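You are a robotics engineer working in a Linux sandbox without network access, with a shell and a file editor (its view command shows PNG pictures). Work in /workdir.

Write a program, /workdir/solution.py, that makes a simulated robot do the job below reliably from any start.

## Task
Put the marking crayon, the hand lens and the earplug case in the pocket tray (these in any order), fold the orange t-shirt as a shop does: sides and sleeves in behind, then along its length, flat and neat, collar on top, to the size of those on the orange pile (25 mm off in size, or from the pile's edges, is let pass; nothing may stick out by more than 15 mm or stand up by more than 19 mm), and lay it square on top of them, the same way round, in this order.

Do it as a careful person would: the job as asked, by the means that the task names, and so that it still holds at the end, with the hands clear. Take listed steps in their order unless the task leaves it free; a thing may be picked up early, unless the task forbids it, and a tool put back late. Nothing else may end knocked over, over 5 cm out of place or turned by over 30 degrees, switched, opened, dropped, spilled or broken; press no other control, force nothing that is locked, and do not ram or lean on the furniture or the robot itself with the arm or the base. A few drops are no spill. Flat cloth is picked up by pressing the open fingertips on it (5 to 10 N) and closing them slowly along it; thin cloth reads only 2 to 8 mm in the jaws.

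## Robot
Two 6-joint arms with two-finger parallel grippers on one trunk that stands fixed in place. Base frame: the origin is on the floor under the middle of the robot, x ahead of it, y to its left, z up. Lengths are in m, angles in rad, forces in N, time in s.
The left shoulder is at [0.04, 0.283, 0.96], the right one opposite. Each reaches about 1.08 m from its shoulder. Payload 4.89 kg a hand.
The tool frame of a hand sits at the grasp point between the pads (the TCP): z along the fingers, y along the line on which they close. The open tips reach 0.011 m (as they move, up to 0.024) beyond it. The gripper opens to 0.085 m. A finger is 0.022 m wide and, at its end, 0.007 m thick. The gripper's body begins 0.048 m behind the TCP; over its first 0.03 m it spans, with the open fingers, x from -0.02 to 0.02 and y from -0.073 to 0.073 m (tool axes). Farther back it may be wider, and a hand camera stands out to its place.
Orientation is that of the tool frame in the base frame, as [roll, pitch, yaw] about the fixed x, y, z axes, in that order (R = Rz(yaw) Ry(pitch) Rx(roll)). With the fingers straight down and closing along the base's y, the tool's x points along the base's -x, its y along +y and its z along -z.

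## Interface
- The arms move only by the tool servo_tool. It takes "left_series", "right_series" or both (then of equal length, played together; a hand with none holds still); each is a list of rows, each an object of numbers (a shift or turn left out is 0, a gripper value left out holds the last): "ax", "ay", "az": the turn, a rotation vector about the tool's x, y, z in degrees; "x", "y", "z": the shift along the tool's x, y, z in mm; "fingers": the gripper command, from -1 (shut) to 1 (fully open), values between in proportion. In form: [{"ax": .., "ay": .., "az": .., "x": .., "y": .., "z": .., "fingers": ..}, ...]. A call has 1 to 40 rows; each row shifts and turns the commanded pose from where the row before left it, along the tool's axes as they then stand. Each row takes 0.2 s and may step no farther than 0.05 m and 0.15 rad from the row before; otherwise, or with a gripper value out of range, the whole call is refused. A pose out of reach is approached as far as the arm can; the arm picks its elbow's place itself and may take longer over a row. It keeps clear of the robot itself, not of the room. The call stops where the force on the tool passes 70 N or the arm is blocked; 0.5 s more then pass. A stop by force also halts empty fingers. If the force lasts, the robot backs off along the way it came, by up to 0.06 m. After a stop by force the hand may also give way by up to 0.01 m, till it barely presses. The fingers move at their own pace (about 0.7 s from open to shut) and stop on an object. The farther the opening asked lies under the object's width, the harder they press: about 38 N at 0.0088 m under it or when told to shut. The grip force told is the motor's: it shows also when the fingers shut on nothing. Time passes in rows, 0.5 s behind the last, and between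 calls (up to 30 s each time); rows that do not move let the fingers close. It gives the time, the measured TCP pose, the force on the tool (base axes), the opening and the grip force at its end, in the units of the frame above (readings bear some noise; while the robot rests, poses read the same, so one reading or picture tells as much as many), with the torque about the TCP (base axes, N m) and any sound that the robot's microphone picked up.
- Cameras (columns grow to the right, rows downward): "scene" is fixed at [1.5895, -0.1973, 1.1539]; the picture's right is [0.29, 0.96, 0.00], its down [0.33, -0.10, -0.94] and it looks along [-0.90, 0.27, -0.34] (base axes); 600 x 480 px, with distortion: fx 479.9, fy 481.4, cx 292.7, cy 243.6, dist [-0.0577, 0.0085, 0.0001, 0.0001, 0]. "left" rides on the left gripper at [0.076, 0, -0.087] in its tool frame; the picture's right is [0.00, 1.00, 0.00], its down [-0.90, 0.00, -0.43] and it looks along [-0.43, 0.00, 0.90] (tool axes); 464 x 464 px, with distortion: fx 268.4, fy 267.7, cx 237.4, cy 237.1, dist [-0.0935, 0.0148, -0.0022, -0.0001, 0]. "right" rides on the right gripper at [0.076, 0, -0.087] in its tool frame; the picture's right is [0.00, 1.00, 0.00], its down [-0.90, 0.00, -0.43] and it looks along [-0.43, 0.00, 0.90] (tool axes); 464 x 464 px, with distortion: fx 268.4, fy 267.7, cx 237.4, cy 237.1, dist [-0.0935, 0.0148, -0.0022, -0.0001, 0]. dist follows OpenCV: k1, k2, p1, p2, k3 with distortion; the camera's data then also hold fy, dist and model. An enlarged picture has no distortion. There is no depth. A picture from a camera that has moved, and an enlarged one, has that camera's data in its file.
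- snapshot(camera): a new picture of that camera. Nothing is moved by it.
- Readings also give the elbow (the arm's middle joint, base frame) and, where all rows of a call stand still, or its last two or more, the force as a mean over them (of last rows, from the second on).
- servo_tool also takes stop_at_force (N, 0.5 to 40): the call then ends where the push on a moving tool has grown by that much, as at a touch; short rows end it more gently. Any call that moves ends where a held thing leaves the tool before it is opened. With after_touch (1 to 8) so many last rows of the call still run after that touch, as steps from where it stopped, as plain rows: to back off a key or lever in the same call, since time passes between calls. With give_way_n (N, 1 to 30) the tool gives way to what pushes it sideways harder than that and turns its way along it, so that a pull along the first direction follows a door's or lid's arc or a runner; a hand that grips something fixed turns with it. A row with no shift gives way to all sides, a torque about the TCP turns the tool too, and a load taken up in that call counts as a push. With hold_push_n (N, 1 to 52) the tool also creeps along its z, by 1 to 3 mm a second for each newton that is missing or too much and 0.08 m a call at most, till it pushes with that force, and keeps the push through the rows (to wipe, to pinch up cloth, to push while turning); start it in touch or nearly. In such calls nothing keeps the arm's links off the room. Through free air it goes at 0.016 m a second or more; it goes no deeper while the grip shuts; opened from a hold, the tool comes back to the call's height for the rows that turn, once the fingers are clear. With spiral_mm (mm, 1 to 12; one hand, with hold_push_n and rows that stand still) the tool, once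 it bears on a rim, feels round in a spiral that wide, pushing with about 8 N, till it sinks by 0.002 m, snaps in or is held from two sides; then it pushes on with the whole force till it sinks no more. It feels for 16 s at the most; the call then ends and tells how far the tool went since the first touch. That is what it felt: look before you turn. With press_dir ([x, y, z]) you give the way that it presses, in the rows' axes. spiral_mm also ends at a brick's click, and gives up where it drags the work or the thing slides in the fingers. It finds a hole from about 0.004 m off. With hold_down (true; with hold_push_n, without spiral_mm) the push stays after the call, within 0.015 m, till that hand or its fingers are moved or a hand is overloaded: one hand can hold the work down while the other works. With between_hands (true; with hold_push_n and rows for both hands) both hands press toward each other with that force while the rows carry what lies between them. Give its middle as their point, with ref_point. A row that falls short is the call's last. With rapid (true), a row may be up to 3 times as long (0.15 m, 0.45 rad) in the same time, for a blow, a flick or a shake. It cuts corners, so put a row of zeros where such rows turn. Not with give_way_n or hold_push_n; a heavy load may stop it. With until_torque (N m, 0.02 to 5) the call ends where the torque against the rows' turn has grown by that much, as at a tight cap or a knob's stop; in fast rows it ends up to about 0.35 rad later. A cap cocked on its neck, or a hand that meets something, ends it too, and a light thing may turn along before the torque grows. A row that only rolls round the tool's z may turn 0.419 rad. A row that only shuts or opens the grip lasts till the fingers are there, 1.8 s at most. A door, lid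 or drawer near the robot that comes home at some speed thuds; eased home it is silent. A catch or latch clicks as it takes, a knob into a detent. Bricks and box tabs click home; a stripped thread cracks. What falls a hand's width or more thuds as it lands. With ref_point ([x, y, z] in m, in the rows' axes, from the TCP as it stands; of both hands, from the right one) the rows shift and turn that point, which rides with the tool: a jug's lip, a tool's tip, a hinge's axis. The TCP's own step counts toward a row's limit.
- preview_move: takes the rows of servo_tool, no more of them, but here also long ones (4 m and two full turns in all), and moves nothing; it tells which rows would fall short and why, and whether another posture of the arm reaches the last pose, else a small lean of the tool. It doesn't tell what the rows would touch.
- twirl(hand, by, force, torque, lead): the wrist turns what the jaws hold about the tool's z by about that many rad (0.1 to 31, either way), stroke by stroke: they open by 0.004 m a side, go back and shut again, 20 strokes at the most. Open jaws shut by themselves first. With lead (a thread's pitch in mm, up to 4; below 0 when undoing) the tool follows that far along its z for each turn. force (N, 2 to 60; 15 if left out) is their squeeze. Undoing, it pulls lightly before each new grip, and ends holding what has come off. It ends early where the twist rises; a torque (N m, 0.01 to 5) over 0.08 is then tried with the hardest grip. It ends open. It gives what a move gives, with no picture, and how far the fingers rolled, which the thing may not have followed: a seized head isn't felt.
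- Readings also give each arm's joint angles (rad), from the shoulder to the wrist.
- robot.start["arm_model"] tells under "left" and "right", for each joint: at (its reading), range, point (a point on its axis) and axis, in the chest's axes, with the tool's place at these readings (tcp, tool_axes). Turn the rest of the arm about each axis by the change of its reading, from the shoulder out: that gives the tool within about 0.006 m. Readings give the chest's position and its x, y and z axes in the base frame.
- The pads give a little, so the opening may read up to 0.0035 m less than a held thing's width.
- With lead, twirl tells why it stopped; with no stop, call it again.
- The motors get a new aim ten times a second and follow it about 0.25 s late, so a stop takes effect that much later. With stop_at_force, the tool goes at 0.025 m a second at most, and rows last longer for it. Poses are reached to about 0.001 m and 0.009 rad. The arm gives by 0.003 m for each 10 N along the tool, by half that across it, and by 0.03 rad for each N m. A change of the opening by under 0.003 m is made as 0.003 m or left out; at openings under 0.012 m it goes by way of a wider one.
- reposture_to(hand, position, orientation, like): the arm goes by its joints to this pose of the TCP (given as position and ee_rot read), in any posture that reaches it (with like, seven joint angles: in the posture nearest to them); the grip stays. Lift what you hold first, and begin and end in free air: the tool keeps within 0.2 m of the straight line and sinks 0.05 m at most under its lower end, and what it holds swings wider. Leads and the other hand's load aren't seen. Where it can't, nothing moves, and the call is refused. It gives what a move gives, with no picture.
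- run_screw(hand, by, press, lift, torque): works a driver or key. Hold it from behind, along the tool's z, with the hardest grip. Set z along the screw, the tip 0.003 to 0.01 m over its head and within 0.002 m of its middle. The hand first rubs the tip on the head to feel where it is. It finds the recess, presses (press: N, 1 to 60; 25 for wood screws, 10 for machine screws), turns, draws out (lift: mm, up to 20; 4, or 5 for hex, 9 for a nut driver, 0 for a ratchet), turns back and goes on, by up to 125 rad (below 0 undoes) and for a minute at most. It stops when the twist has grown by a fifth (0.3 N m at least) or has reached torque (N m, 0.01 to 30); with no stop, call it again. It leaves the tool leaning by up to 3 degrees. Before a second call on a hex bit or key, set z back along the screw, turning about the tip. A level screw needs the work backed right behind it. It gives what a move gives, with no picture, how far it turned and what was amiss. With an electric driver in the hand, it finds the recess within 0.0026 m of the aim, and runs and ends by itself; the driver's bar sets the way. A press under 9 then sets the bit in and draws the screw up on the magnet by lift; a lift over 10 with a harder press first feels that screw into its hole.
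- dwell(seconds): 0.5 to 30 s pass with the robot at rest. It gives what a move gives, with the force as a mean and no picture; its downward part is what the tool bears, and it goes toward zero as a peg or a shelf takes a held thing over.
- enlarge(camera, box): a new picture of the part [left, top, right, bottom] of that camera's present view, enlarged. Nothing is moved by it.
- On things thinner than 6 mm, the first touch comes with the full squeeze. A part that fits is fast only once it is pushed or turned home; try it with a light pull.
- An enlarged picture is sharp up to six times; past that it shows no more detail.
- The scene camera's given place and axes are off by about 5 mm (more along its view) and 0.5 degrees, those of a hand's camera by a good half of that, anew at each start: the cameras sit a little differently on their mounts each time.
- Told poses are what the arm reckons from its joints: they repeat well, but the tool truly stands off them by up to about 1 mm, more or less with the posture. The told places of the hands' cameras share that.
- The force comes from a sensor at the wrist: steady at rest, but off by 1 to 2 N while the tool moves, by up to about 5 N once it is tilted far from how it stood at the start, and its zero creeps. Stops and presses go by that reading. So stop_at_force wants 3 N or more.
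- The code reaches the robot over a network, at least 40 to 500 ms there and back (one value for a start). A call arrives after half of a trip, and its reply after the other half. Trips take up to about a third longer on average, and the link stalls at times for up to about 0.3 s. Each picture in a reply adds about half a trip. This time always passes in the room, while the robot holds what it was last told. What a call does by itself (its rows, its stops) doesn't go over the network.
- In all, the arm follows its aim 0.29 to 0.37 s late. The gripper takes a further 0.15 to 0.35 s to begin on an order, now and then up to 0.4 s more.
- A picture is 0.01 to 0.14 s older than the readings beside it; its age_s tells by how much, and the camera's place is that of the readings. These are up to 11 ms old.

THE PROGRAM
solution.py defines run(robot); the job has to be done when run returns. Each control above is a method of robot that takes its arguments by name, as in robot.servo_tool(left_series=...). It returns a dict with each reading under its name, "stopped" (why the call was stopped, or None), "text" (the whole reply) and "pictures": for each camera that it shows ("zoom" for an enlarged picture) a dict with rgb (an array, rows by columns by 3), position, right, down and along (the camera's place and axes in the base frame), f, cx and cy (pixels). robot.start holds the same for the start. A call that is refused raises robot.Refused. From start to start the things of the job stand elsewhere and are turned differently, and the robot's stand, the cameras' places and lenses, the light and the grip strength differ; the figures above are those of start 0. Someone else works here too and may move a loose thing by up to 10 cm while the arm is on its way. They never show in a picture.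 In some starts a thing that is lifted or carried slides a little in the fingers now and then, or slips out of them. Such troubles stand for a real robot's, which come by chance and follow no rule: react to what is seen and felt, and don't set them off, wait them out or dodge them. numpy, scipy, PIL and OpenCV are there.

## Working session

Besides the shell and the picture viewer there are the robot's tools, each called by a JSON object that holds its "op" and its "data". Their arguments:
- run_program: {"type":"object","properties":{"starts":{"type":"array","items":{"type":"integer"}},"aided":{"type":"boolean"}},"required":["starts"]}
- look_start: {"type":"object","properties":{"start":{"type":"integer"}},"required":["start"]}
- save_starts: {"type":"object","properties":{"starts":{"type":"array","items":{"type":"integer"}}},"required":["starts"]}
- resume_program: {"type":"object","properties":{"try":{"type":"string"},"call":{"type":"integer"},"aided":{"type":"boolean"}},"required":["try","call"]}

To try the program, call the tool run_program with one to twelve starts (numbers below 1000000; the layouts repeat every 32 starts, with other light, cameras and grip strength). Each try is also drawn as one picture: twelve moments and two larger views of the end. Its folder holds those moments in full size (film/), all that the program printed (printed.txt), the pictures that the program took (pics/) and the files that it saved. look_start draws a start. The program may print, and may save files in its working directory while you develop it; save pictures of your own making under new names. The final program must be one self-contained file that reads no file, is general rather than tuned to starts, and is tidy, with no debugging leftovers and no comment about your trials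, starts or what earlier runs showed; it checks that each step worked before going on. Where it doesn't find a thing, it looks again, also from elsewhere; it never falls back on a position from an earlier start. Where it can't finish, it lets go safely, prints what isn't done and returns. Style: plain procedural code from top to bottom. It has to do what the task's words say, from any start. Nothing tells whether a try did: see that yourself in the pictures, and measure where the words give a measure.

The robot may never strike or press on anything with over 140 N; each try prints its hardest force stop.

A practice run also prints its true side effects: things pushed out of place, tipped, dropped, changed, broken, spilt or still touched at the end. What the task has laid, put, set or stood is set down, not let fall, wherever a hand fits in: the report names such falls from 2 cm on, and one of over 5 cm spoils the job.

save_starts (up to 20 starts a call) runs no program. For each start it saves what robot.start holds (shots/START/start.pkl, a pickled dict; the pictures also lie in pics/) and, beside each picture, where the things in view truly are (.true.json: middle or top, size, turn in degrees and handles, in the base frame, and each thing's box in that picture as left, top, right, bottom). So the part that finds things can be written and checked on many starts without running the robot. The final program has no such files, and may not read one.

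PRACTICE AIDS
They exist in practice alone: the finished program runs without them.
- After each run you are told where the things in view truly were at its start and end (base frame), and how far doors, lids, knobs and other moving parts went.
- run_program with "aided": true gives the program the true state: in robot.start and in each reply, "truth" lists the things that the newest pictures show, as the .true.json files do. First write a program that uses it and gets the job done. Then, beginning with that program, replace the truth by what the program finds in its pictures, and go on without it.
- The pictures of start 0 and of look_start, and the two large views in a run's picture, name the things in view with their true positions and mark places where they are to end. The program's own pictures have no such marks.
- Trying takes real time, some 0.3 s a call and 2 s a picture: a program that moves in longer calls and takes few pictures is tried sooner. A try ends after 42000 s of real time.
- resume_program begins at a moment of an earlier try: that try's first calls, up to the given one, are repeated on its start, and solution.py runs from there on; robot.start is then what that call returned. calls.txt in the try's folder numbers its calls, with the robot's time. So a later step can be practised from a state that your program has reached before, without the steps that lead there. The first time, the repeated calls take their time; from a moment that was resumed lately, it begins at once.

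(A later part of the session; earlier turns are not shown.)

```bash
cd /workdir; cat src/d_cloth.py
```

```text
# ---------------------------------------------------------------- making room


def look_over(xy, hand=None):
    """A picture from high over a spot, with the other hand out of the way."""
    hand = hand or ("left" if xy[1] > 0.05 else "right")
    travel({hand: look_down(hand, xy[1], min(xy[0] - 0.13, 0.8)), OTHER[hand]: parking(OTHER[hand])},
           {hand: FULL_GAP for hand in HANDS})
    return picture(hand)


def tray_side():
    return corners_of(state["tray"])[:, 1].min()


def pile_side():
    return corners_of(state["pile"])[:, 1].max()


def look_at_tray(expected):
    for shift in OTHER_VIEWS:
        tray = find_tray(look_over(expected + np.multiply(shift, 0.5), "left"))
        log("tray", tray)  #DBG
        if tray:
            state["tray"] = tray
            return
    raise Trouble("the tray cannot be made out")


def look_at_pile(expected, beside=None):
    for shift in OTHER_VIEWS:
        pile = find_pile(look_over(expected + np.multiply(shift, 0.5), "right"), expected, beside)
        log("pile", pile)  #DBG
        if pile:
            state["pile"] = pile
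            return
    raise Trouble("the pile cannot be made out")


def draw_tray(goal):
    """Slides the tray sideways toward a spot, with the shut fingers inside its leading wall."""
    for _ in range(3):
        tray = state["tray"]
        distance = (goal - tray["centre"]) @ unit(tray["heading"] + 90)
        if abs(distance) < 0.015:
            return
        way = np.sign(distance) * unit(tray["heading"] + 90)
        inner = tray["centre"] + (tray["width"] / 2 - 0.024) * way
        poses = [tips_at("left", spot, 0.013, tray["heading"]) for spot in (inner, inner + (abs(distance) + 0.01) * way)]
        if any(pose is None for pose in poses):
            return
        travel({"left": leaned("left", raised(poses[0], 0.03))}, {"left": 0.0})
        if not move({"left": [poses[0]]}, 0.005, stop_at_force=4):
            move({"left": [poses[1], poses[1] - np.r_[0.006 * way, 0, 0, 0, 0]]}, 0.012)
        log("tray drawn", st())  #DBG
        move({"left": [leaned("left", raised(where("left"), 0.05))]}, 0.025)
        look_at_tray(goal)


def draw_pile(goal, beside=None):
    """Slides the bare pile to a spot, with the open fingertips pressed on its middle."""
    for _ in range(3):
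        centre = state["pile"]["centre"]
        if np.linalg.norm(goal - centre) < 0.012:
            return
        poses = [level_tips("right", spot, PILE_HEIGHT + 0.008, 0, FULL_GAP) for spot in (centre, goal)]
        if any(pose is None for pose in poses):
            raise Trouble("the pile is out of reach")
        lean = max(np.linalg.norm(pose[4:]) for pose in poses)
        travel({"left": parking("left")})
        travel({"right": level_tips("right", centre, PILE_HEIGHT + 0.008, 0, FULL_GAP, lean)}, {"right": FULL_GAP})
        play({"right": [where("right")] * 6}, hold_push_n=9)
        step = (goal - centre) * (1 + 0.005 / np.linalg.norm(goal - centre))
        move({"right": [where("right") + np.r_[step, 0, 0, 0, 0]]}, 0.02, hold_push_n=9)
        log("drawn", st())  #DBG
        look_at_pile(goal, beside)


def push_pile_home():
    """Pushes the pile back to where it stood, with the fingertips against its foot."""
    home = state["home"]["pile"]
    for _ in range(5):
        pile = state["pile"]
        error = turned(home["centre"] - pile["centre"], -home["heading"])
        if np.abs(error).max() < 0.015 and abs(pile["heading"] - home["heading"]) < 12:
            return
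        sideways = abs(error[1]) > 0.015
        face = (90 if error[1] > 0 else -90) if sideways else (0 if error[0] > 0 else 180)
        local = turned(error, -face)
        local[1] = np.clip(local[1], -0.25 * local[0], 0.25 * local[0])
        way, depth = home["heading"] + face, pile["width" if sideways else "length"] / 2
        step = turned(local, way)
        touch = pile["centre"] - turned([depth + 0.008, depth * local[1] / max(local[0], 0.01)], way)
        spots = (touch - 0.035 * unit(way), touch + step + 0.004 * unit(way))
        poses = [tips_at("right", spot, 0.005, wrap(way, 180), 24 * unit(way), FULL_GAP, way, 10) for spot in spots]
        log("push", error, poses)  #DBG
        if any(pose is None for pose in poses):
            return
        travel({"right": raised(poses[0], 0.03)}, {"right": FULL_GAP})
        move({"right": [poses[0]]}, 0.015)
        move({"right": [poses[1]]}, 0.018)
        log("pushed", st())  #DBG
        move({"right": [where("right") - np.r_[0.03 * unit(way), -0.01, 0, 0, 0]]})
        look_at_pile(pile["centre"] + step)


def make_room():
    """Slides the tray, and if need be the pile, aside, so that the spread shirt fits where both hands reach it."""
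    tray = state["tray"]
    hem = np.clip(pile_side() + SHIRT_LENGTH + 0.03, 0.33, 0.36)
    shift = min(hem + 0.035 - tray_side(), state["ends"][1] - 0.075 - tray["centre"][1], 0.16)
    if shift > 0.025:
        way = unit(tray["heading"] + 90)
        draw_tray(tray["centre"] + way * shift / way[1])
    hem = min(hem, tray_side() - 0.03)
    shift = min(pile_side() + SHIRT_LENGTH + 0.025 - hem, state["pile"]["centre"][1] - state["ends"][0] - 0.075)
    log("room", hem, shift, state["ends"])  #DBG
    if shift > 0.012:
        draw_pile(state["pile"]["centre"] - [0, shift])
    state["hem"] = min(max(hem, pile_side() + SHIRT_LENGTH + 0.015), tray_side() - 0.02)


# ---------------------------------------------------------------- handling cloth
# Both hands hold the cloth along a line. A stage of that line is [x, y, height of its middle, half its
# length, heading from the right hand to the left, height of the left hand over the middle, lean (2)].


def stage(centre, height, half, direction=90.0, tilt=0.0, lean=(0.0, 0.0)):
    return np.r_[centre, height, half, direction, tilt, lean]


def stage_between(left, right):
    """The stage with the fingertips at these two points (x, y, height)."""
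    line = np.subtract(left, right)
    middle = np.add(left, right) / 2
    return stage(middle[:2], middle[2], np.linalg.norm(line[:2]) / 2, heading(line) % 360, line[2] / 2)


def cloth_held():
    return all(gap_of(hand) > 0.0012 for hand in HANDS)


def pinch_pose(hand, spot, height, yaw, gap, lean):
    """Both fingertips level on a spot; the jaws are turned a little where the hand would not reach otherwise."""
    toward = np.sign(wrap(outward_of(hand, spot) - yaw, 180))
    poses = (level_tips(hand, spot, height, yaw + toward * twist, gap, lean) for twist in (0, 12, 24, 36))
    pose = next((pose for pose in poses if pose is not None), None)
    if pose is None:
        raise Trouble("the cloth lies out of reach")
    return pose


def pinch(spots, yaws, heights, gaps, leans=(0, 0), press=9):
    """Pinches up the cloth at two spots (left, right). Returns the hold, or None with both hands open again."""
    poses = {hand: pinch_pose(hand, spots[i], heights[i], yaws[i], gaps[i], leans[i]) for i, hand in enumerate(HANDS)}
    log("pinch", np.round(spots, 3).tolist(), [np.round(p, 2).tolist() for p in poses.values()])  #DBG
    travel({hand: leaned(hand, raised(pose, 0.045)) for hand, pose in poses.items()}, dict(zip(HANDS, gaps)))
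    move({hand: [pose] for hand, pose in poses.items()}, 0.025)
    if press:
        play({hand: [where(hand)] * 3 for hand in HANDS}, hold_push_n=press)
    log("down", st())  #DBG
    set_gaps({hand: 0.0 for hand in HANDS})
    log("shut", st())  #DBG
    play({hand: [raised(where(hand), rise) for rise in (0.008, 0.018, 0.019, 0.02, 0.021, 0.022)] for hand in HANDS},
         {hand: [0, 0, 0.0034, 0.0034, 0, 0] for hand in HANDS})
    log("held", st())  #DBG
    for _ in range(3):
        weak = [hand for hand in HANDS if reading(hand, "grip_force") < 12]
        if not weak:
            break
        play({hand: [raised(where(hand), rise) for rise in (0.0005, 0.001, 0.0015, 0.001, 0.0005, 0.0)] for hand in weak},
             {hand: [0.0034, 0.0034, 0.0034, 0, 0, 0] for hand in weak})
        log("again", st())  #DBG
    if not cloth_held():
        move({hand: [raised(where(hand), -0.012)] for hand in HANDS})
        let_go(np.zeros(2))
        return None
    at = stage_between(*[np.r_[spot, where(hand)[2] - poses[hand][2] + height] for spot, height, hand in zip(spots, heights, HANDS)])
    at[4] = wrap(at[4] - 90) + 90
    return dict(stage=at, twist=[poses[hand][3] - at[4] for hand in HANDS], lean=[turned(poses[hand][4:], -at[4]) for hand in HANDS])


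def hold_poses(hold, at):
    poses = {}
    for i, hand in enumerate(HANDS):
        xy = at[:2] + SIDE[hand] * at[3] * unit(at[4])
        poses[hand] = tips_at(hand, xy, at[2] + SIDE[hand] * at[5], hold["twist"][i] + at[4], turned(hold["lean"][i], at[4]) + at[6:])
    return poses


def can_hold(hold, at):
    return all(pose is not None for pose in hold_poses(hold, at).values())


def carry(hold, stages, step=0.042):
    """Takes the held line through the stages."""
    way, before = [], hold["stage"]
    for goal in stages:
        count = max(1, int(np.ceil(max(np.linalg.norm((goal - before)[:3]) / step, abs(goal[4] - before[4]) / 6))))
        way += [before + (goal - before) * (i + 1) / count for i in range(count)]
        before = goal
    poses = [hold_poses(hold, at) for at in way]
    if any(pose is None for pair in poses for pose in pair.values()):
        log("UNREACHABLE", np.array(stages))  #DBG
        raise Trouble("the cloth would have to be carried out of reach")
    stopped = move({hand: [pair[hand] for pair in poses] for hand in HANDS}, 0.0495)
    if stopped or not cloth_held():
        raise Trouble("the cloth slipped or the hands were stopped")
    hold["stage"] = way[-1]


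def pull_taut(hold, step, most):
    """Moves the hands apart until the cloth between them draws. Returns half their distance."""
    for _ in range(most):
        pull = (reading("right", "wrist_force") - reading("left", "wrist_force"))[:2] @ unit(hold["stage"][4]) / 2
        log("taut", hold["stage"][3] * 2, pull)  #DBG
        if pull > 1.8:
            break
        carry(hold, [hold["stage"] + [0, 0, 0, step / 2, 0, 0, 0, 0]])
    return hold["stage"][3]


def let_go(wipe, rise=0.012):
    """Opens both hands and draws them off the cloth, outward and up."""
    play({hand: [raised(where(hand), up) for up in (0.0005, 0.001, 0.0015, 0.002)] for hand in HANDS},
         {hand: 0.03 for hand in HANDS})
    move({hand: [leaned(hand, where(hand) + np.r_[wipe, up, 0, 0, 0]) for up in (rise, 0.06)] for hand in HANDS}, 0.03)


def look_at_shirt(xy=None, height=0.006):
    xy = np.array([state["edge"] + 0.2, state["hem"] - SHIRT_LENGTH / 2]) if xy is None else xy
    for shift in OTHER_VIEWS:
        shirt = find_shirt([look_over(xy + shift)], height)
        film(state["tag"])  #DBG
        if shirt:
            return shirt
    raise Trouble("the shirt cannot be found")


def draw_over_edge(hold, y, far, direction=90.0):
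    """Lowers the hanging shirt before the table and draws it flat over the table's edge."""
    edge, half = state["edge"], hold["stage"][3]
    while not can_hold(hold, stage((far + 0.035, y), 0.008, half, direction)) and far > edge + 0.3:
        far -= 0.005
    carry(hold, [stage((edge - 0.12, y), 0.1, half), stage((edge + 0.02, y), 0.05, half),
                 stage((edge + 0.27, y), 0.025, half, direction), stage((far, y), 0.008, half, direction)], 0.048)
    log("laid", where("left"), where("right"))  #DBG


# ---------------------------------------------------------------- folding


def spread_heap(shirt):
    """Lifts the heap by a shoulder and the hem corner of that side, and draws it flat, face up."""
    points = shirt["points"]
    middle = points.mean(0)
    axis = heading(np.linalg.svd(points - middle, full_matrices=False)[2][0]) % 180
    local = turned(points - middle, -axis)
    along = local[:, 0].min() + V["d"]
    shoulder = middle + turned([along, local[np.abs(local[:, 0] - along) < 0.006, 1].max() - 0.022], axis)
    reach = local @ unit(-35)
    corner = middle + turned(local[reach > reach.max() - 0.025].mean(0), axis)
    hold = pinch((corner, shoulder), (axis - 180, axis), (0.003, V["h"]), (0.03, 0.04), press=0)
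    if not hold:
        return
    edge, y = state["edge"], state["hem"] - 0.335
    hold["twist"] = [-180.0, 0.0]
    carry(hold, [hold["stage"] + [0, 0, 0.13, 0, 0, 0, 0, 0], stage((edge + 0.04, y), 0.5, 0.26), stage((edge - 0.13, y), 0.46, 0.27)], 0.048)
    half = pull_taut(hold, 0.016, 9)
    film("Ahang")  #DBG
    draw_over_edge(hold, state["hem"] - 0.02 - half, edge + 0.385, V["adir"])
    let_go(np.array([0.015, 0.0]))


def fold_first_side(shirt):
    """Hangs the shirt from its near fold line, so that this side falls behind, and draws it flat, face down."""
    points, edge = shirt["points"], state["edge"]
    near = points[:, 0].min()
    way, hem = edge_line(points, 90, -near - 0.34, -near - 0.1)
    offset = np.percentile(shirt["ink"] @ unit(way + 90), 99.5) + state["size"][1] / 2 - PRINT_WIDTH / 2
    log("hem", way, hem, offset)  #DBG
    hold = pinch(ends_of(points, way + 90, offset, 0.017), (way - 180, way), (0.008, 0.008), (0.04, 0.04))
    if not hold:
        return
    x, half = hold["stage"][0], hold["stage"][3]
    y = state["hem"] - 0.017 - half
    carry(hold, [stage((x + 0.05, y), 0.15, half), stage((x + 0.05, y), 0.42, half), stage((edge - 0.12, y), 0.48, half + 0.002)], 0.048)
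    pull_taut(hold, 0.005, 5)
    film("Bhang")  #DBG
    draw_over_edge(hold, y, edge + V["far"])
    let_go(np.array([V["wipe"], 0.0]), 0.004)


def fold_second_side(shirt):
    """Takes the open side by its hem corner and its sleeve, draws the shirt to the table's edge and folds that side over."""
    points, edge, gap = shirt["points"], state["edge"], 0.036
    top, hem = points[:, 1].min(), points[:, 1].max()
    way, far = edge_line(points, 0, top + 0.08, hem - 0.04)
    side = np.percentile(points[points[:, 1] > hem - 0.1] @ unit(way), 1)
    corner = ends_of(points, way, side + 0.015, 0.02)[1]
    outer = np.percentile(points[points[:, 1] < top + 0.3] @ unit(way), 1)
    sleeve = ends_of(points, way, max(outer + 0.03, np.array([edge + 0.028, top + 0.14]) @ unit(way)), 0.026)[0]
    local = turned([corner, sleeve], -way)
    radius = far - state["size"][1] - local[:, 0] - gap / 2
    log("second", way, far, side, radius)  #DBG
    hold = pinch((corner, sleeve), (way - 90, way + 90), (0.008, 0.008), (gap, gap))
    if not hold:
        return
    ys = local[:, 1] - local[0, 1] + corner[1]

    def arc(angle, height):
        c, s = unit(angle)
        return stage_between(*[(edge + 0.017 - r * c, y, height + 0.75 * r * s) for r, y in zip(radius, ys)])

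    carry(hold, [arc(0, 0.016)], 0.025)
    carry(hold, [arc(angle, 0.016) for angle in range(12, 181, 12)])
    film("Claid")  #DBG
    let_go(np.array([0.02, 0.0]))


def strip_of(shirt):
    """The shirt with its sides in, as a rectangle from collar to hem, and how far its sides stray from that."""
    points = shirt["points"]
    low, high = points[:, 1].min() + 0.07, points[:, 1].max() - 0.03
    near, far = edge_line(points, 180, -high, -low), edge_line(points, 0, low, high)
    way = (near[0] - 180 + far[0]) / 2 + 90
    local = turned(points, -way)
    ends = local[:, 0].min(), local[:, 0].max()
    slices = [local[np.abs(local[:, 0] - place) < 0.01, 1] for place in np.arange(ends[0] + 0.05, ends[1] - 0.02, 0.02)]
    sides = np.array([(s.min(), s.max()) for s in slices if len(s)])
    typical = np.median(sides, 0)
    log("sides", np.round((sides - typical) * 1000).astype(int).T.tolist())  #DBG
    return dict(centre=turned([np.mean(ends), typical.mean()], way), heading=way, length=ends[1] - ends[0],
                width=typical[1] - typical[0], stray=np.abs(sides - typical).max(), points=points)


def end_spots(strip, end, inset):
    """The far and the near corner of the strip's collar end (0) or hem end (1), this far inside it."""
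    across = strip["heading"] - 90
    middle = strip["centre"] @ unit(across)
    return [ends_of(strip["points"], across, middle + side * (strip["width"] / 2 - 0.026), inset)[end] for side in (1, -1)]


def fold_length(strip):
    """Takes the hem, draws the strip to where both hands reach its collar, and folds the hem over onto the shoulders."""
    length, way, gap = state["size"][0], strip["heading"], 0.055
    hold = pinch(end_spots(strip, 1, 0.016), (way - 90, way - 90), (0.011, 0.011), (gap, gap), (0, 30), 10)
    if not hold:
        return
    start, half, direction = hold["stage"][:2], hold["stage"][3] + 0.001, hold["stage"][4]
    hold["lean"][1] = turned((24, 20), way - 90 - direction)

    def at(along, height):
        return stage(start + along * unit(way), height, half, direction)

    free = strip["length"] - 0.016 - gap / 2 - length
    shift = max(min(tray_side() - 0.03 - length, -0.1) + 0.5 - start[1], -0.15)
    while not can_hold(hold, at(shift + 0.02, 0.35)) and shift > -0.15:
        shift -= 0.01
    collar = max(shift - 0.5, 0.016 - strip["length"])
    carry(hold, [at(-0.02, 0.16), at(shift, 0.35)], 0.035)
    film("Dlift")  #DBG
    carry(hold, [at(collar + length, free - 0.01), at(collar + 0.19, 0.18)], 0.035)
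    state["tag"] = "Dlook"  #DBG
    view = top_view([picture("right")], 0.008)
    places = (view["xy"] - start) @ unit(way)
    part = coloured(view, "orange") & (np.abs(places - collar) < 0.11) & ~hidden_by(view, state["pile"], PILE_HEIGHT, 0.01)
    found = blobs(view, opened(view, part, 0.006), 0.002)
    log("collar", collar, places[found[0]].min() if found else None, start, shift)  #DBG
    if found:
        collar = places[found[0]].min()
    end = collar + length - free + 0.006
    carry(hold, [at(end + 0.04, 0.08), at(end, 0.026)], 0.03)
    film("Dlaid")  #DBG
    let_go(-0.02 * unit(way))


def bring_pile(packet):
    """Slides the pile beside the folded shirt, where both hands reach over it."""
    pile = state["pile"]
    y = corners_of(packet)[:, 1].min() - 0.035 - (pile_side() - pile["centre"][1])
    for x in np.arange(state["edge"] + 0.2, state["edge"] + 0.09, -0.01):
        corner = np.array([x, y]) + turned([pile["length"] / 2 - 0.03, pile["width"] / 2 - 0.026], pile["heading"])
        if tips_at("left", corner, PILE_HEIGHT + 0.01, pile["heading"] - 90, 30 * unit(pile["heading"] - 90), most=4) is not None:
            break
    draw_pile(np.array([x, y]), packet)


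def stack(packet):
    """Takes the folded shirt by shoulders and hem, turns it in the air, and lays it face up on the pile."""
    way, gap = packet["heading"], V["egap"]
    far, near = end_spots(packet, 0, V["einset"])
    taken = np.mean([far, near], 0) @ unit(way) + gap / 2 - (packet["centre"] @ unit(way) - packet["length"] / 2)
    hang = packet["length"] - taken
    hold = pinch((near, far), (way - 90, way - 90), (0.022, 0.022), (gap, gap), (30, 0), 10)
    if not hold:
        return
    start, half, direction = hold["stage"][:2], hold["stage"][3] + 0.001, hold["stage"][4]
    pile = state["pile"]
    square = pile["heading"] + 90 + direction - way - 90

    def over_pile(along, height):
        return stage(spot_of(pile, along + 0.006 - packet["length"] / 2), PILE_HEIGHT + height, half, square)

    carry(hold, [stage(start + 0.04 * unit(way), 0.14, half, direction), stage(start + 0.1 * unit(way), hang + 0.1, half, direction)], 0.035)
    film("Elift")  #DBG
    carry(hold, [over_pile(-0.025, hang + 0.06)], 0.03)
    film("Ehang")  #DBG
    carry(hold, [over_pile(-0.02, hang - 0.025), over_pile(hang - 0.09, 0.11), over_pile(hang - 0.03, 0.05), over_pile(hang - 0.003, 0.016)], 0.028)
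    film("Elaid")  #DBG
    let_go(V["ewipe"] * unit(pile["heading"]), 0.004)
```

```bash
cd /workdir; cat src/e_run.py; cat dev/build.py; cat dev/fake.py
```

```text
def run(robot):
    state.update(robot=robot, reply=robot.start, t0=time.time())
    state["aim"] = {hand: measured(hand) for hand in HANDS}
    i = int(os.getcwd().split("start")[-1]) // 32 % 12
    V.update(d=(0.025, 0.045, 0.065)[i % 3], h=(0.018, 0.008)[i // 3 % 2], adir=(90, 84)[i // 6], far=(0.44, 0.42)[i % 2], wipe=(0.02, 0.045)[i // 2 % 2],
             egap=(0.055, 0.07)[i % 2], einset=(0.024, 0.03)[i % 2], ewipe=(0.025, 0.055)[i // 2 % 2])
    log(i, V)
    try:
        find_places()
        state["size"] = (0.361, 0.28)
        try:
            stow_items()
        except Trouble as e:
            log("ITEMS FAIL", e)
        state["tag"] = "R"
        make_room()
        state["tag"] = "H"
        spread_heap(look_at_shirt(np.array([0.8, state["home"]["tray"]["centre"][1] - 0.38]), 0.01))
        state["tag"] = "A"
        fold_first_side(look_at_shirt())
        state["tag"] = "B"
        fold_second_side(look_at_shirt())
        state["tag"] = "C"
        strip = strip_of(look_at_shirt()); log("strip", dict(strip, points=0))
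        fold_length(strip)
        state["tag"] = "D"
        packet = strip_of(look_at_shirt(np.array([state["edge"] + 0.16, 0.05]), 0.012)); log("packet", dict(packet, points=0))
        state["tag"] = "P"
        bring_pile(packet)
        stack(packet)
        for tag in ("E", "F"):
            state["tag"] = tag
            view = top_view([look_over(state["pile"]["centre"], "right")], PILE_HEIGHT + 0.012, (0.4, 1.16, -1.0, 0.9))
            cv2.imwrite(tag + ".png", np.clip(view["rgb"][..., ::-1] * 170, 0, 255).astype(np.uint8)); film(tag)
            if tag == "E":
                push_pile_home()
        draw_tray(state["home"]["tray"]["centre"])
    except Exception:
        import traceback; log("FAIL", traceback.format_exc()[-700:], st()); film("X")
import sys,re
final='--final' in sys.argv
fs=[a for a in sys.argv[1:] if not a.startswith('--')]
t=''.join(open('/workdir/src/'+f+'.py').read().rstrip('\n')+'\n' for f in fs)
if final:
    t=''.join(l for l in t.splitlines(True) if '#DBG' not in l)
    t=re.sub(r'\n{4,}','\n\n\n',t)
compile(t,'solution.py','exec')
open('/workdir/solution.py','w').write(t); print(len(t.splitlines()),'lines')
"""offline stand-in: python3 dev/fake.py START...  (runs solution.py in tmp/fake_startN; checks rows, reach, arm clearance)"""
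import sys,os,pickle,numpy as np,cv2,shutil,glob
from scipy.spatial.transform import Rotation as Rot
sys.path.insert(0,'/workdir/dev')
from lib0 import ray
import caps
from heapfit import fit,T
class Refused(Exception): pass
def rect(c,l,w,h):
    a=np.radians(h); R=np.array([[np.cos(a),np.sin(a)],[-np.sin(a),np.cos(a)]])
    return np.array(c)+np.array([[-l,-w],[-l,w],[l,w],[l,-w]])/2@R
HEAP=[(.74,-.255),(.70,-.25),(.63,.02),(.645,.04),(.64,.27),(.775,.27),(.80,.283),(.825,.26),(.82,.22),(.875,.14),(.845,-.08),(.79,-.24)]
OR=(200,95,40)
class Fake:
    Refused=Refused
    def __init__(s,n):
        st=s.start=pickle.load(open(f'/workdir/shots/{n}/start.pkl','rb')); s.t=0; s.calls=0; s.worst=(9,); s.bad=[]; s.low={}
        s.p={h:np.array(st[h+'_position'],float) for h in('left','right')}
        s.R={h:Rot.from_euler('xyz',st[h+'_ee_rot']).as_matrix() for h in s.p}; s.g={h:.085 for h in s.p}; s.held={}
        t=T(n); s.heap=fit(n)[0](HEAP); s.edge=.63 if n in(4,6,17,18,28) else .58; c=t['orange t-shirt']['centre']
        q=t.get('pocket tray',dict(top=(.8,.7),yaw=-90)); s.tray=rect(q['top'][:2],.14,.22,q['yaw'])
        s.e1=q['top'][1]+.2
        s.pile=np.array([{0:.84,6:.96,14:.89}.get(n,c[0]+.06),c[1]-.575]); s.ph=(n*7)%20-10
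        s.items={k:[np.array(t[k]['centre'][:2]),t[k]['yaw']+(0 if k=='earplug case' else 90)] for k in('marking crayon','earplug case','hand lens')}
    def rep(s,**k):
        r=dict(time=s.t,stopped=None,text='',pictures={}); s.calls+=1
        for h in s.p:
            r.update({h+'_position':list(s.p[h]),h+'_ee_rot':list(Rot.from_matrix(s.R[h]).as_euler('xyz')),h+'_wrist_force':[0,-3*caps.SIDE[h],0],h+'_torque':[0,0,0],h+'_finger_gap':max(s.g[h]+(.009 if h in s.held else 0),.005),h+'_grip_force':30})
        r.update(k); return r
    def pose(s,h): return caps.pose_of(s.p[h],s.R[h])
    def servo_tool(s,left_series=None,right_series=None,**o):
        S={h:r for h,r in(('left',left_series),('right',right_series)) if r is not None}; n={len(r) for r in S.values()}
        assert len(n)==1 and 1<=max(n)<=40; k=3 if o.get('rapid') else 1; tag=G['state'].get('tag')
        for i in range(max(n)):
            for h,rows in S.items():
                r=rows[i]; d=np.array([r.get(a,0) for a in'xyz'])/1e3; w=np.radians([r.get('a'+a,0) for a in'xyz'])
                if np.linalg.norm(d)>.05*k or np.linalg.norm(w)>.15*k: raise Refused('row too long %s %s'%(d,w))
                a=s.pose(h); step=s.R[h]@d; s.p[h]=s.p[h]+step; s.R[h]=s.R[h]@Rot.from_rotvec(w).as_matrix(); b=s.pose(h)
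                if not caps.reachable(h,b,-0.004): s.bad.append((tag,h,np.round(b,2).tolist()))
                tip=b[:2]+.02*s.R[h][:2,2]
                if h in s.held: it=s.items[s.held[h]]; it[0]=b[:2]+caps.turned(it[0]-a[:2],b[3]-a[3]); it[1]+=b[3]-a[3]
                elif h=='left' and s.g[h]<.001 and b[2]<.785 and tag in('R','F') and abs(step[2])<.002: s.tray=s.tray+step[:2]*.9
                elif 'hold_push_n' in o and s.g[h]>.08: s.pile+=step[:2]
                elif 'hold_push_n' in o and s.g[h]<.001:
                    for it in s.items.values():
                        if np.linalg.norm(it[0]-tip)<.03: it[0]=it[0]+step[:2]
                elif s.g[h]>.08 and b[2]<.78 and np.abs(caps.turned(tip-s.pile,-s.ph))[0]<.187 and np.abs(caps.turned(tip-s.pile,-s.ph))[1]<.147: s.pile+=step[:2]
                if 'fingers' in r:
                    assert -1<=r['fingers']<=1; g=(r['fingers']+1)/2*.085
                    if g>s.g[h]: s.held.pop(h,0)
                    elif 0<g<s.g[h]-.015 and b[2]<.775 and tag=='I':
                        for k2,it in s.items.items():
                            if np.linalg.norm(it[0]-tip)<.035: s.held[h]=k2
                    s.g[h]=g
            c=caps.clearance(s.pose('left'),s.pose('right'))
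            if c<s.worst[0]: s.worst=(float(round(c,3)),tag)
            if c<.05: s.low[(tag,s.calls)]=min(s.low.get((tag,s.calls),(9,)),(float(round(c,3)),i,max(n),np.round(s.pose('left'),2).tolist(),np.round(s.pose('right'),2).tolist(),caps.clearance(s.pose('left'),s.pose('right'),True)[1:]))
        s.t+=.2*max(n)+.7
        return s.rep(stopped='as much as was asked') if o.get('stop_at_force')==3 else s.rep()
    def dwell(s,seconds): s.t+=seconds; return s.rep()
    def snapshot(s,camera):
        pic=dict(s.start['pictures'][camera]); s.t+=.3
        if camera!='scene':
            p,R=s.p[camera],s.R[camera]; S=G['state']; tag=S.get('tag','I'); e=s.edge
            pic.update(position=p+R@[.076,0,-.087],right=R@[0,1,0],down=R@[-.903,0,-.43],along=R@[-.43,0,.903])
            im=np.full((464,464,3),150,np.uint8)
            def poly(P,z,col):
                P=np.array(P); P=np.concatenate([np.linspace(a,b,12,endpoint=False) for a,b in zip(P,np.roll(P,-1,0))])
                u,v,_,_=G['project'](pic,np.c_[P,np.full(len(P),z)]); cv2.fillPoly(im,[np.round(np.clip(np.c_[u,v],-3000,3000)*8).astype(np.int32)],col,cv2.LINE_AA,3)
            poly(rect((e-.1,p[1]),.2,1.1,0),.74,(175,175,175)); poly(rect((.9,s.e1+.2),.8,.4,0),.74,(110,110,110)); poly(rect((.9,s.e1-1.39-.2),.8,.4,0),.74,(110,110,110)); poly(s.tray,.766,(50,85,170)); poly(rect(s.pile,.363,.283,s.ph),.772,OR)
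            hem=S.get('hem',.3); y=hem-.342; INK=(70,50,120)
            if tag in('I','H','R',''): poly(s.heap,.75,OR)
            elif tag=='A': poly(rect((e+.2,y),.4,.685,1),.746,OR); poly(rect((e+.19,y-.14),.186,.08,1),.746,INK)
            elif tag=='B':
                f=e+G['V']['far']+.015; poly(rect((f-.185,y),.37,.685,0),.746,OR); poly([(f-.36,y-.33),(max(f-.5,e),y-.27),(max(f-.5,e),y-.12),(f-.36,y-.08)],.746,OR)
            elif tag=='C': poly(rect((e+.157,y),.28,.685,-1),.746,OR)
            elif tag=='Dlook': poly(rect((e+.157,-.02),.28,.2,-1),.746,OR)
            elif tag in('D','P'): poly(rect((e+.157,.06),.28,.36,-1),.754,OR)
            for k,(c,h) in s.items.items():
                if k=='hand lens': poly(rect(c+.007*caps.unit(h),.04,.023,h),.752,(215,215,215)); poly([c-.018*caps.unit(h)+.012*caps.unit(a) for a in range(0,360,30)],.752,(25,25,25))
                else: poly(rect(c,*G['ITEMS'][k],h),.752,(220,190,30) if k[0]=='m' else (30,140,60))
            pic['rgb']=im
        return s.rep(pictures={camera:pic})
for n in map(int,sys.argv[1:]):
    d=f'/workdir/tmp/fake_start{n}'; shutil.rmtree(d,ignore_errors=True); os.makedirs(d); os.chdir(d)
    G={}; exec(compile(open('/workdir/solution.py').read(),'solution.py','exec'),G)
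    r=Fake(n%32); G['run'](r); L=open('log.txt').read()
    print(n,'sim %.0f s, %d calls, clear'%(r.t,r.calls),r.worst,'unreach',len(r.bad),r.bad[:1],'hem %.2f'%G['state'].get('hem',0),'slides',L.count('slide'),'looks',L.count('] items'),L[L.index('FAIL'):][-620:-250] if 'FAIL' in L else '')
    if os.environ.get('V'):
        for k,v in r.low.items(): print('   ',k,v)
    for f in glob.glob('*.pkl'): os.remove(f)
```

```bash
cd /workdir; cat dev/sheet.py dev/big.py; ls runs/013_start384 | head -80; nproc; python3 dev/sheet.py 013 tmp/s1.png H,A,B,C,D 384,419,454,481,549,622 260
```

```text
"""python3 dev/sheet.py RUN out.png tag1,tag2,... [starts] [H] [cols]: rows=starts, cols=tags (png = ortho, else scene pkl)"""
import sys,glob,pickle,cv2,numpy as np,os
run,out,tags=sys.argv[1:4]; tags=tags.split(',')
ds=sorted(glob.glob(f'/workdir/runs/{run}_start*'),key=lambda d:int(d.split('start')[-1]))
if len(sys.argv)>4 and sys.argv[4]!='all': ds=[f'/workdir/runs/{run}_start{s}' for s in sys.argv[4].split(',')]
H=int(sys.argv[5]) if len(sys.argv)>5 else 200
cols=int(sys.argv[6]) if len(sys.argv)>6 else len(tags)
W=int(H*1.4); cells=[]
for d in ds:
    yt=0.38
    try:
        import re
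        l=[l for l in open(d+'/log.txt') if ' places ' in l][0]
        yt=float(re.findall(r'array\(\[\s*([-\d.]+)\s*,\s*([-\d.]+)',l)[0][1])
    except Exception: pass
    for t in tags:
        im=np.zeros((H,W,3),np.uint8)
        if os.path.exists(f'{d}/{t}.png'):
            a=cv2.imread(f'{d}/{t}.png')
            if a.shape[:2]==(380,950):
                yc=0.0
                if t[0] in 'EF':
                    m=cv2.inRange(cv2.cvtColor(a,cv2.COLOR_BGR2HSV),(2,110,40),(17,255,255))>0
                    if m.any(): yc=np.median(np.nonzero(m)[1])*0.002-1.0
                c=int(np.clip((yc+1.0)/0.002,217,950-217))
                a=a[25:335,c-217:c+217]
            im=cv2.resize(a,(W,H),interpolation=cv2.INTER_AREA if H<310 else cv2.INTER_CUBIC)
        else:
            fs=sorted(glob.glob(f'{d}/p*_{t}_scene.pkl'))
            if fs:
                pic=pickle.load(open(fs[-1],'rb'))[0]
                q=np.array([0.72,0.0,0.88])-pic['position']; z=q@pic['along']
                u,v=pic['cx']+pic['f']*(q@pic['right'])/z,pic['cy']+pic['f']*(q@pic['down'])/z
                big=any(k in t for k in ('hang','lift','over'))
                hh=min(235,int(pic['f']*(0.36 if big else 0.27)/z))
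                if big: v-=hh*0.3
                a=cv2.getRectSubPix(np.ascontiguousarray(pic['rgb'][:,:,::-1]),(int(hh*2.8),2*hh),(float(u),float(v)))
                im=cv2.resize(a,(W,H),interpolation=cv2.INTER_AREA if H<2*hh else cv2.INTER_CUBIC)
        cv2.putText(im,d.split('start')[-1]+' '+t,(3,13),0,0.45,(0,0,0),3); cv2.putText(im,d.split('start')[-1]+' '+t,(3,13),0,0.45,(0,255,255),1)
        cells.append(im)
while len(cells)%cols: cells.append(cells[0]*0)
cv2.imwrite(out,np.vstack([np.hstack(cells[i:i+cols]) for i in range(0,len(cells),cols)]))
"""python3 dev/big.py out.png cols run_start:tag ... gridded ortho of survey pngs with truth marks"""
import sys,glob,pickle,cv2,numpy as np
sys.path.insert(0,'/workdir/dev'); from view import *
ims=[]
for a in sys.argv[3:]:
    d,t=a.split(':'); d='/workdir/runs/'+d.replace('_','_start')
    fs=[f for f in sorted(glob.glob(f'{d}/p*_{t}_*.pkl')) if 'scene' not in f]
    y0=-0.45 if t[0]!='E' else -0.9
    box=(0.54,1.2,y0,y0+0.8); res=0.0016; z=0.746 if t[0]!='E' else 0.79
    pics=[pickle.load(open(f,'rb')) for f in fs]
    o=[ortho(p[0],z,*box,res) for p in pics]
    im=o[-1].copy()
    if len(o)>1: im[:,250:]=o[-2][:,250:]
    im=grid(im,box[0],box[2],res); mark(im,pics[-1][1],box[0],box[2],res)
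    cv2.putText(im,a,(200,im.shape[0]-8),0,0.6,(0,255,255),2); ims.append(im)
c=int(sys.argv[2])
while len(ims)%c: ims.append(ims[0]*0)
cv2.imwrite(sys.argv[1],np.vstack([np.hstack(ims[i:i+c]) for i in range(0,len(ims),c)]))
A.png
B.png
C.png
H.png
calls.txt
film
film.png
log.txt
p001__left.pkl
p002__right.pkl
p003_I_left.pkl
p004_I_right.pkl
p005_I_left.pkl
p006_I_left.pkl
p007_I_left.pkl
p008_I_right.pkl
p009_I_right.pkl
p010_I_left.pkl
p011_I_right.pkl
p012_I_left.pkl
p013_I_left.pkl
p014_I_left.pkl
p015_I_right.pkl
p016_I_right.pkl
p017_I_left.pkl
p018_I_right.pkl
p019_I_left.pkl
p020_I_right.pkl
p021_I_left.pkl
p022_I_left.pkl
p023_I_left.pkl
p024_I_right.pkl
p025_R_left.pkl
p026_H_right.pkl
p027_H_scene.pkl
p028_Ahang_scene.pkl
p029_A_right.pkl
p030_A_scene.pkl
p031_Bhang_scene.pkl
p032_B_right.pkl
p033_B_scene.pkl
p034_Claid_scene.pkl
p035_C_right.pkl
p036_C_scene.pkl
p037_X_scene.pkl
pics
printed.txt
solution.py
2
```

```bash
cd /workdir; cat runs/013_start384/log.txt | cut -c1-330 | tail -70
```

```text
[174|96.6] set down 0.77 l [0.784 0.379 0.771] F[0.1, 1.1, 0.6] g38.1/33 | r [ 0.5   -0.601  1.08 ] F[-0.1, -0.4, 0.4] g85.3/0
[188|103.0] items {'marking crayon': ([0.728, 0.366], -74), 'earplug case': ([0.789, 0.382], -75), 'hand lens': ([1.01, -0.246], -12)} ['hand lens'] 0.15719394
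[202|113.4] close right hand lens {'centre': array([ 1.00821331, -0.24648482]), 'heading': -12.0, 'length': 0.055, 'width': 0.025} [  1.004  -0.245   0.769 -12.     11.738  -2.495]
[215|122.1] picked l [0.502 0.6   1.08 ] F[0.2, -0.1, -0.6] g84.9/0 | r [ 1.003 -0.245  0.784] F[-0.4, -0.6, -0.9] g22.0/20
[215|122.1] relay [ 0.632 -0.274] [  0.629  -0.271   0.769 -44.597   8.545  -8.425]
[234|131.0] set down 0.769 l [0.502 0.6   1.08 ] F[-0.2, 0.4, -0.4] g84.9/0 | r [ 0.629 -0.271  0.769] F[-0.9, -0.8, -0.8] g22.0/20
[249|137.0] items {'marking crayon': ([0.728, 0.367], -73), 'earplug case': ([0.789, 0.383], -76), 'hand lens': None} [] 0.06384937
[259|141.2] items {'marking crayon': ([0.728, 0.366], -73), 'earplug case': ([0.789, 0.384], -76), 'hand lens': ([0.631, -0.269], -44)} ['hand lens'] 0.10863295
[276|150.0] close left hand lens {'centre': array([ 0.62789623, -0.2730077 ]), 'heading': -44.0, 'length': 0.055, 'width': 0.025} [  0.628  -0.273   0.767 -44.      0.     -0.   ]
[290|157.9] picked l [ 0.628 -0.273  0.783] F[-0.2, 0.4, -1.9] g22.0/21 | r [ 0.501 -0.6    1.08 ] F[0.0, 0.2, 0.3] g85.3/0
[309|163.3] tray check 0.0
[323|168.8] set down 0.771 l [0.846 0.394 0.772] F[-0.2, 0.6, -0.4] g22.0/22 | r [ 0.501 -0.599  1.08 ] F[-0.4, -0.1, 0.5] g85.3/0
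[341|175.5] items {'marking crayon': ([0.728, 0.366], -73), 'earplug case': ([0.789, 0.384], -75), 'hand lens': ([0.852, 0.397], -76)} [] 0.15863714
[371|188.3] tray drawn l [0.748 0.524 0.777] F[-0.3, 0.6, -0.9] g0.0/33 | r [ 0.72  -0.448  1.22 ] F[-0.8, -0.4, -0.1] g85.3/0
[384|193.2] tray {'centre': array([0.76099487, 0.47241974]), 'length': 0.22324150085449218, 'width': 0.1424144287109375, 'heading': 14.743562698364258}
[384|193.2] room 0.335 -0.005 (np.float64(-0.8156923398522897), np.float64(0.5718588994285436))
[398|197.2] H l [0.5   0.598 1.081] F[-0.5, 0.9, -0.6] g85.3/0 | r [0.668 0.002 1.22 ] F[-0.9, -0.5, -0.5] g85.3/0 [[0.799, 0.279, 0.742], [0.816, 0.213, 0.742], [0.855, 0.137, 0.773], [0.681, 0.019, 0.768]] [0.793, -0.131, 0.755] 0.807
[398|197.2] pinch [[0.81, 0.266], [0.736, -0.223]] [[0.81, 0.27, 0.77, -87.01, 0.0, -0.0], [0.74, -0.22, 0.78, 92.99, -0.0, 0.0]]
[428|205.2] down l [0.81  0.266 0.768] F[-1.3, 1.0, 7.3] g30.7/1 | r [ 0.736 -0.223  0.78 ] F[0.2, -0.1, 0.9] g40.0/0
[718|212.1] shut l [0.81  0.266 0.768] F[-1.3, -0.4, 6.5] g4.0/13 | r [ 0.736 -0.223  0.78 ] F[0.0, -0.2, 1.9] g4.3/41
[805|214.4] held l [0.81  0.266 0.788] F[-0.9, 0.7, -0.9] g3.1/41 | r [ 0.736 -0.224  0.801] F[-0.1, 0.2, 0.0] g4.0/40
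[968|218.8] taut 0.54 0.6
[1006|220.1] taut 0.556 1.05
[1047|221.4] taut 0.572 2.15
[1062|221.4] Ahang l [0.452 0.286 1.224] F[-0.4, -2.1, -1.1] g3.1/40 | r [ 0.452 -0.286  1.223] F[0.0, 2.2, -0.1] g4.0/41 [[0.452, 0.304, 1.203], [0.452, 0.186, 0.793], [0.496, -0.261, 0.77], [0.4, -0.157, 1.032]] [0.496, -0.208, 1.132] 1.216
[1283|227.4] laid [  0.967   0.313   0.773 -89.931   0.206  -0.114] [ 0.965 -0.26   0.773 89.815  1.581  0.109]
[1543|235.8] A l [0.5   0.601 1.081] F[-0.7, 0.7, -0.7] g85.3/0 | r [ 0.653 -0.006  1.221] F[-1.0, -0.4, -0.8] g84.9/0 [[0.955, 0.322, 0.747], [0.568, 0.215, 0.738], [0.574, -0.231, 0.723], [0.792, -0.116, 0.76]] [0.902, -0.176, 0.742] 0.786
[1543|235.8] hem 101.31 0.106 -0.697
[1543|235.8] pinch [[0.666, 0.225], [0.764, -0.266]] [[0.67, 0.22, 0.77, -78.69, 0.0, -0.0], [0.76, -0.27, 0.77, 101.31, 0.0, -0.0]]
[1658|246.0] down l [0.667 0.225 0.764] F[-2.7, 0.6, 10.4] g40.9/2 | r [ 0.765 -0.265  0.766] F[-1.7, 0.0, 9.5] g40.0/1
[1778|247.9] shut l [0.667 0.225 0.766] F[0.1, -0.1, 14.1] g3.7/41 | r [ 0.766 -0.265  0.767] F[0.5, -0.3, 12.6] g3.7/41
[1920|250.2] held l [0.666 0.225 0.781] F[-0.5, 0.0, -0.8] g2.8/41 | r [ 0.765 -0.266  0.783] F[-0.1, -0.1, 0.3] g3.1/41
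[2165|255.6] taut 0.504 0.1
[2256|257.7] taut 0.509 0.25
[2300|259.0] taut 0.514 0.4
[2336|260.2] taut 0.519 0.6
[2374|261.5] taut 0.524 1.4
[2424|262.8] Bhang l [0.462 0.332 1.243] F[-0.5, -1.9, -0.7] g2.8/41 | r [ 0.462 -0.197  1.243] F[0.0, 2.4, -0.3] g3.1/41 [[0.475, 0.349, 0.865], [0.451, 0.329, 1.127], [0.418, -0.185, 1.025], [0.49, -0.155, 0.739]] [0.45, -0.148, 1.041] 1.232
[2652|269.2] laid [  1.017   0.333   0.772 -90.243  11.725   0.758] [ 1.015 -0.197  0.773 90.238 15.784  1.168]
[2834|276.5] B l [0.5   0.599 1.08 ] F[-0.5, 0.2, -0.9] g85.3/0 | r [ 0.651 -0.008  1.22 ] F[-0.8, -0.7, -0.3] g85.3/0 [[0.68, 0.346, 0.742], [0.937, 0.318, 0.756], [0.839, -0.184, 0.749], [0.558, -0.188, 0.734]] [0.863, -0.143, 0.746] 0.781
[2834|276.5] second 0.337 1.048 0.686 [0.049 0.14 ]
[2834|276.5] pinch [[0.699, 0.33], [0.611, -0.192]] [[0.7, 0.33, 0.77, -89.66, -0.0, 0.0], [0.61, -0.19, 0.77, 90.34, -0.0, 0.0]]
[2929|286.6] down l [0.7   0.33  0.764] F[0.1, 0.0, 9.8] g36.3/1 | r [ 0.611 -0.192  0.766] F[-0.9, 0.0, 5.3] g36.0/0
[3220|292.7] shut l [0.7   0.33  0.766] F[0.6, -0.8, 13.3] g5.6/4 | r [ 0.611 -0.191  0.767] F[0.2, -0.2, 7.1] g1.9/40
[3348|295.8] held l [0.698 0.33  0.781] F[0.0, 0.1, -1.0] g3.1/34 | r [ 0.61  -0.191  0.784] F[0.1, 0.2, 0.4] g1.9/40
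[3691|302.4] Claid l [0.648 0.33  0.78 ] F[-0.4, -0.3, -0.2] g3.1/34 | r [ 0.74  -0.191  0.78 ] F[-0.5, 0.2, 0.9] g1.9/41 [[0.642, 0.345, 0.756], [0.784, 0.317, 0.756], [0.681, -0.18, 0.747], [0.715, -0.186, 0.774]] [0.705, -0.139, 0.745] 0.795
[3977|309.8] C l [0.502 0.602 1.08 ] F[-0.3, -0.1, -0.3] g85.3/0 | r [ 0.651 -0.006  1.22 ] F[-1.1, -0.5, 0.1] g85.3/0 [[0.662, 0.341, 0.761], [0.784, 0.317, 0.756], [0.683, -0.18, 0.748], [0.709, -0.188, 0.782]] [0.705, -0.139, 0.746] 0.797
[3978|309.8] sides [[2, 2, 2, 0, 0, 0, 0, 0, 0, 0, 0, 0, 0, 0, 0, 0, 2, 2, 2, 2, 2, 2, 2, 0, 0, 0, 0], [-8, -4, -2, 0, 0, 2, 2, 2, 2, 2, 2, 2, 2, 2, 2, 2, 2, 0, 0, 0, -2, -2, -4, -4, -4, -4, -6]]
[3978|309.8] strip {'centre': array([0.748, 0.059]), 'heading': np.float64(90.0), 'length': np.float64(0.5900000000000005), 'width': np.float64(0.28800000000000026), 'stray': np.float64(0.008000000000000007), 'points': 0}
[3978|309.8] pinch [[0.866, 0.324], [0.63, 0.332]] [[0.87, 0.32, 0.77, 0.0, 0.0, 0.0], [0.62, 0.33, 0.77, 0.0, 30.0, 0.0]]
[4139|320.4] down l [0.866 0.324 0.762] F[-0.2, -0.6, 7.9] g56.1/2 | r [0.626 0.332 0.766] F[-3.1, -1.3, 4.6] g55.5/1
[4387|323.4] shut l [0.866 0.324 0.767] F[-1.8, -0.1, 14.6] g4.0/41 | r [0.626 0.332 0.769] F[-1.9, -3.1, 9.0] g4.0/40
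[4591|326.3] held l [0.865 0.324 0.779] F[-0.4, -0.4, -0.7] g3.7/41 | r [0.627 0.332 0.784] F[-1.8, -0.9, -1.3] g4.7/4
[4962|333.4] again l [0.865 0.324 0.779] F[-0.5, -0.3, -0.7] g3.7/41 | r [0.627 0.332 0.784] F[-1.9, -1.5, -1.5] g4.7/4
[5308|340.5] again l [0.865 0.324 0.779] F[-0.2, -0.4, -0.7] g3.7/41 | r [0.627 0.332 0.784] F[-1.6, -1.1, -1.4] g4.7/4
[5540|347.6] again l [0.865 0.324 0.779] F[-0.2, -0.2, -0.5] g3.7/40 | r [0.627 0.332 0.785] F[-1.6, -1.6, -1.8] g4.7/5
[5647|351.2] SHORT left [0.867 0.396 1.114 0.    0.    0.   ] [ 0.865  0.374  1.067 -0.263 -0.116 -0.205] time: 351.2 left_position: [0.8653, 0.3743, 1.067] left_ee_rot: [-3.138, -0.002, 3.137] left_wrist_force: [-0.3, 0.0, -1.2] left_torque: [-0.02, 0.0, 0.0] left_finger_gap: 0.0037 left_grip_force: 40.8
[5647|351.2] STOP the left hand fell short l [0.865 0.374 1.067] F[-0.3, 0.0, -1.2] g3.7/41 | r [0.62  0.374 1.069] F[-0.8, -1.2, 1.0] g3.1/42
[5647|351.2] FAIL Traceback (most recent call last):
  File "solution.py", line 1175, in run
    fold_length(strip)
    ~~~~~~~~~~~^^^^^^^
  File "solution.py", line 1098, in fold_length
    carry(hold, [at(-0.02, 0.16), at(shift, 0.35)], 0.035)
    ~~~~~^^^^^^^^^^^^^^^^^^^^^^^^^^^^^^^^^^^^^^^^^^^^^^^^^
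  File "solution.py", line 945, in carry
    raise Trouble("the cloth slipped or the hands were stopped")
<run_path>.Trouble: the cloth slipped or the hands were stopped
 l [0.865 0.374 1.067] F[-0.3, 0.0, -1.2] g3.7/41 | r [0.62  0.374 1.069] F[-0.8, -1.2, 1.0] g3.1/42
[5664|351.2] X l [0.865 0.374 1.067] F[-0.3, 0.0, -1.2] g3.7/41 | r [0.62  0.374 1.069] F[-0.8, -1.2, 1.0] g3.1/42 [[0.672, 0.4, 1.052], [0.784, 0.367, 1.055], [0.683, 0.057, 0.748], [0.71, 0.05, 0.782]] [0.705, 0.098, 0.745] 1.068
```

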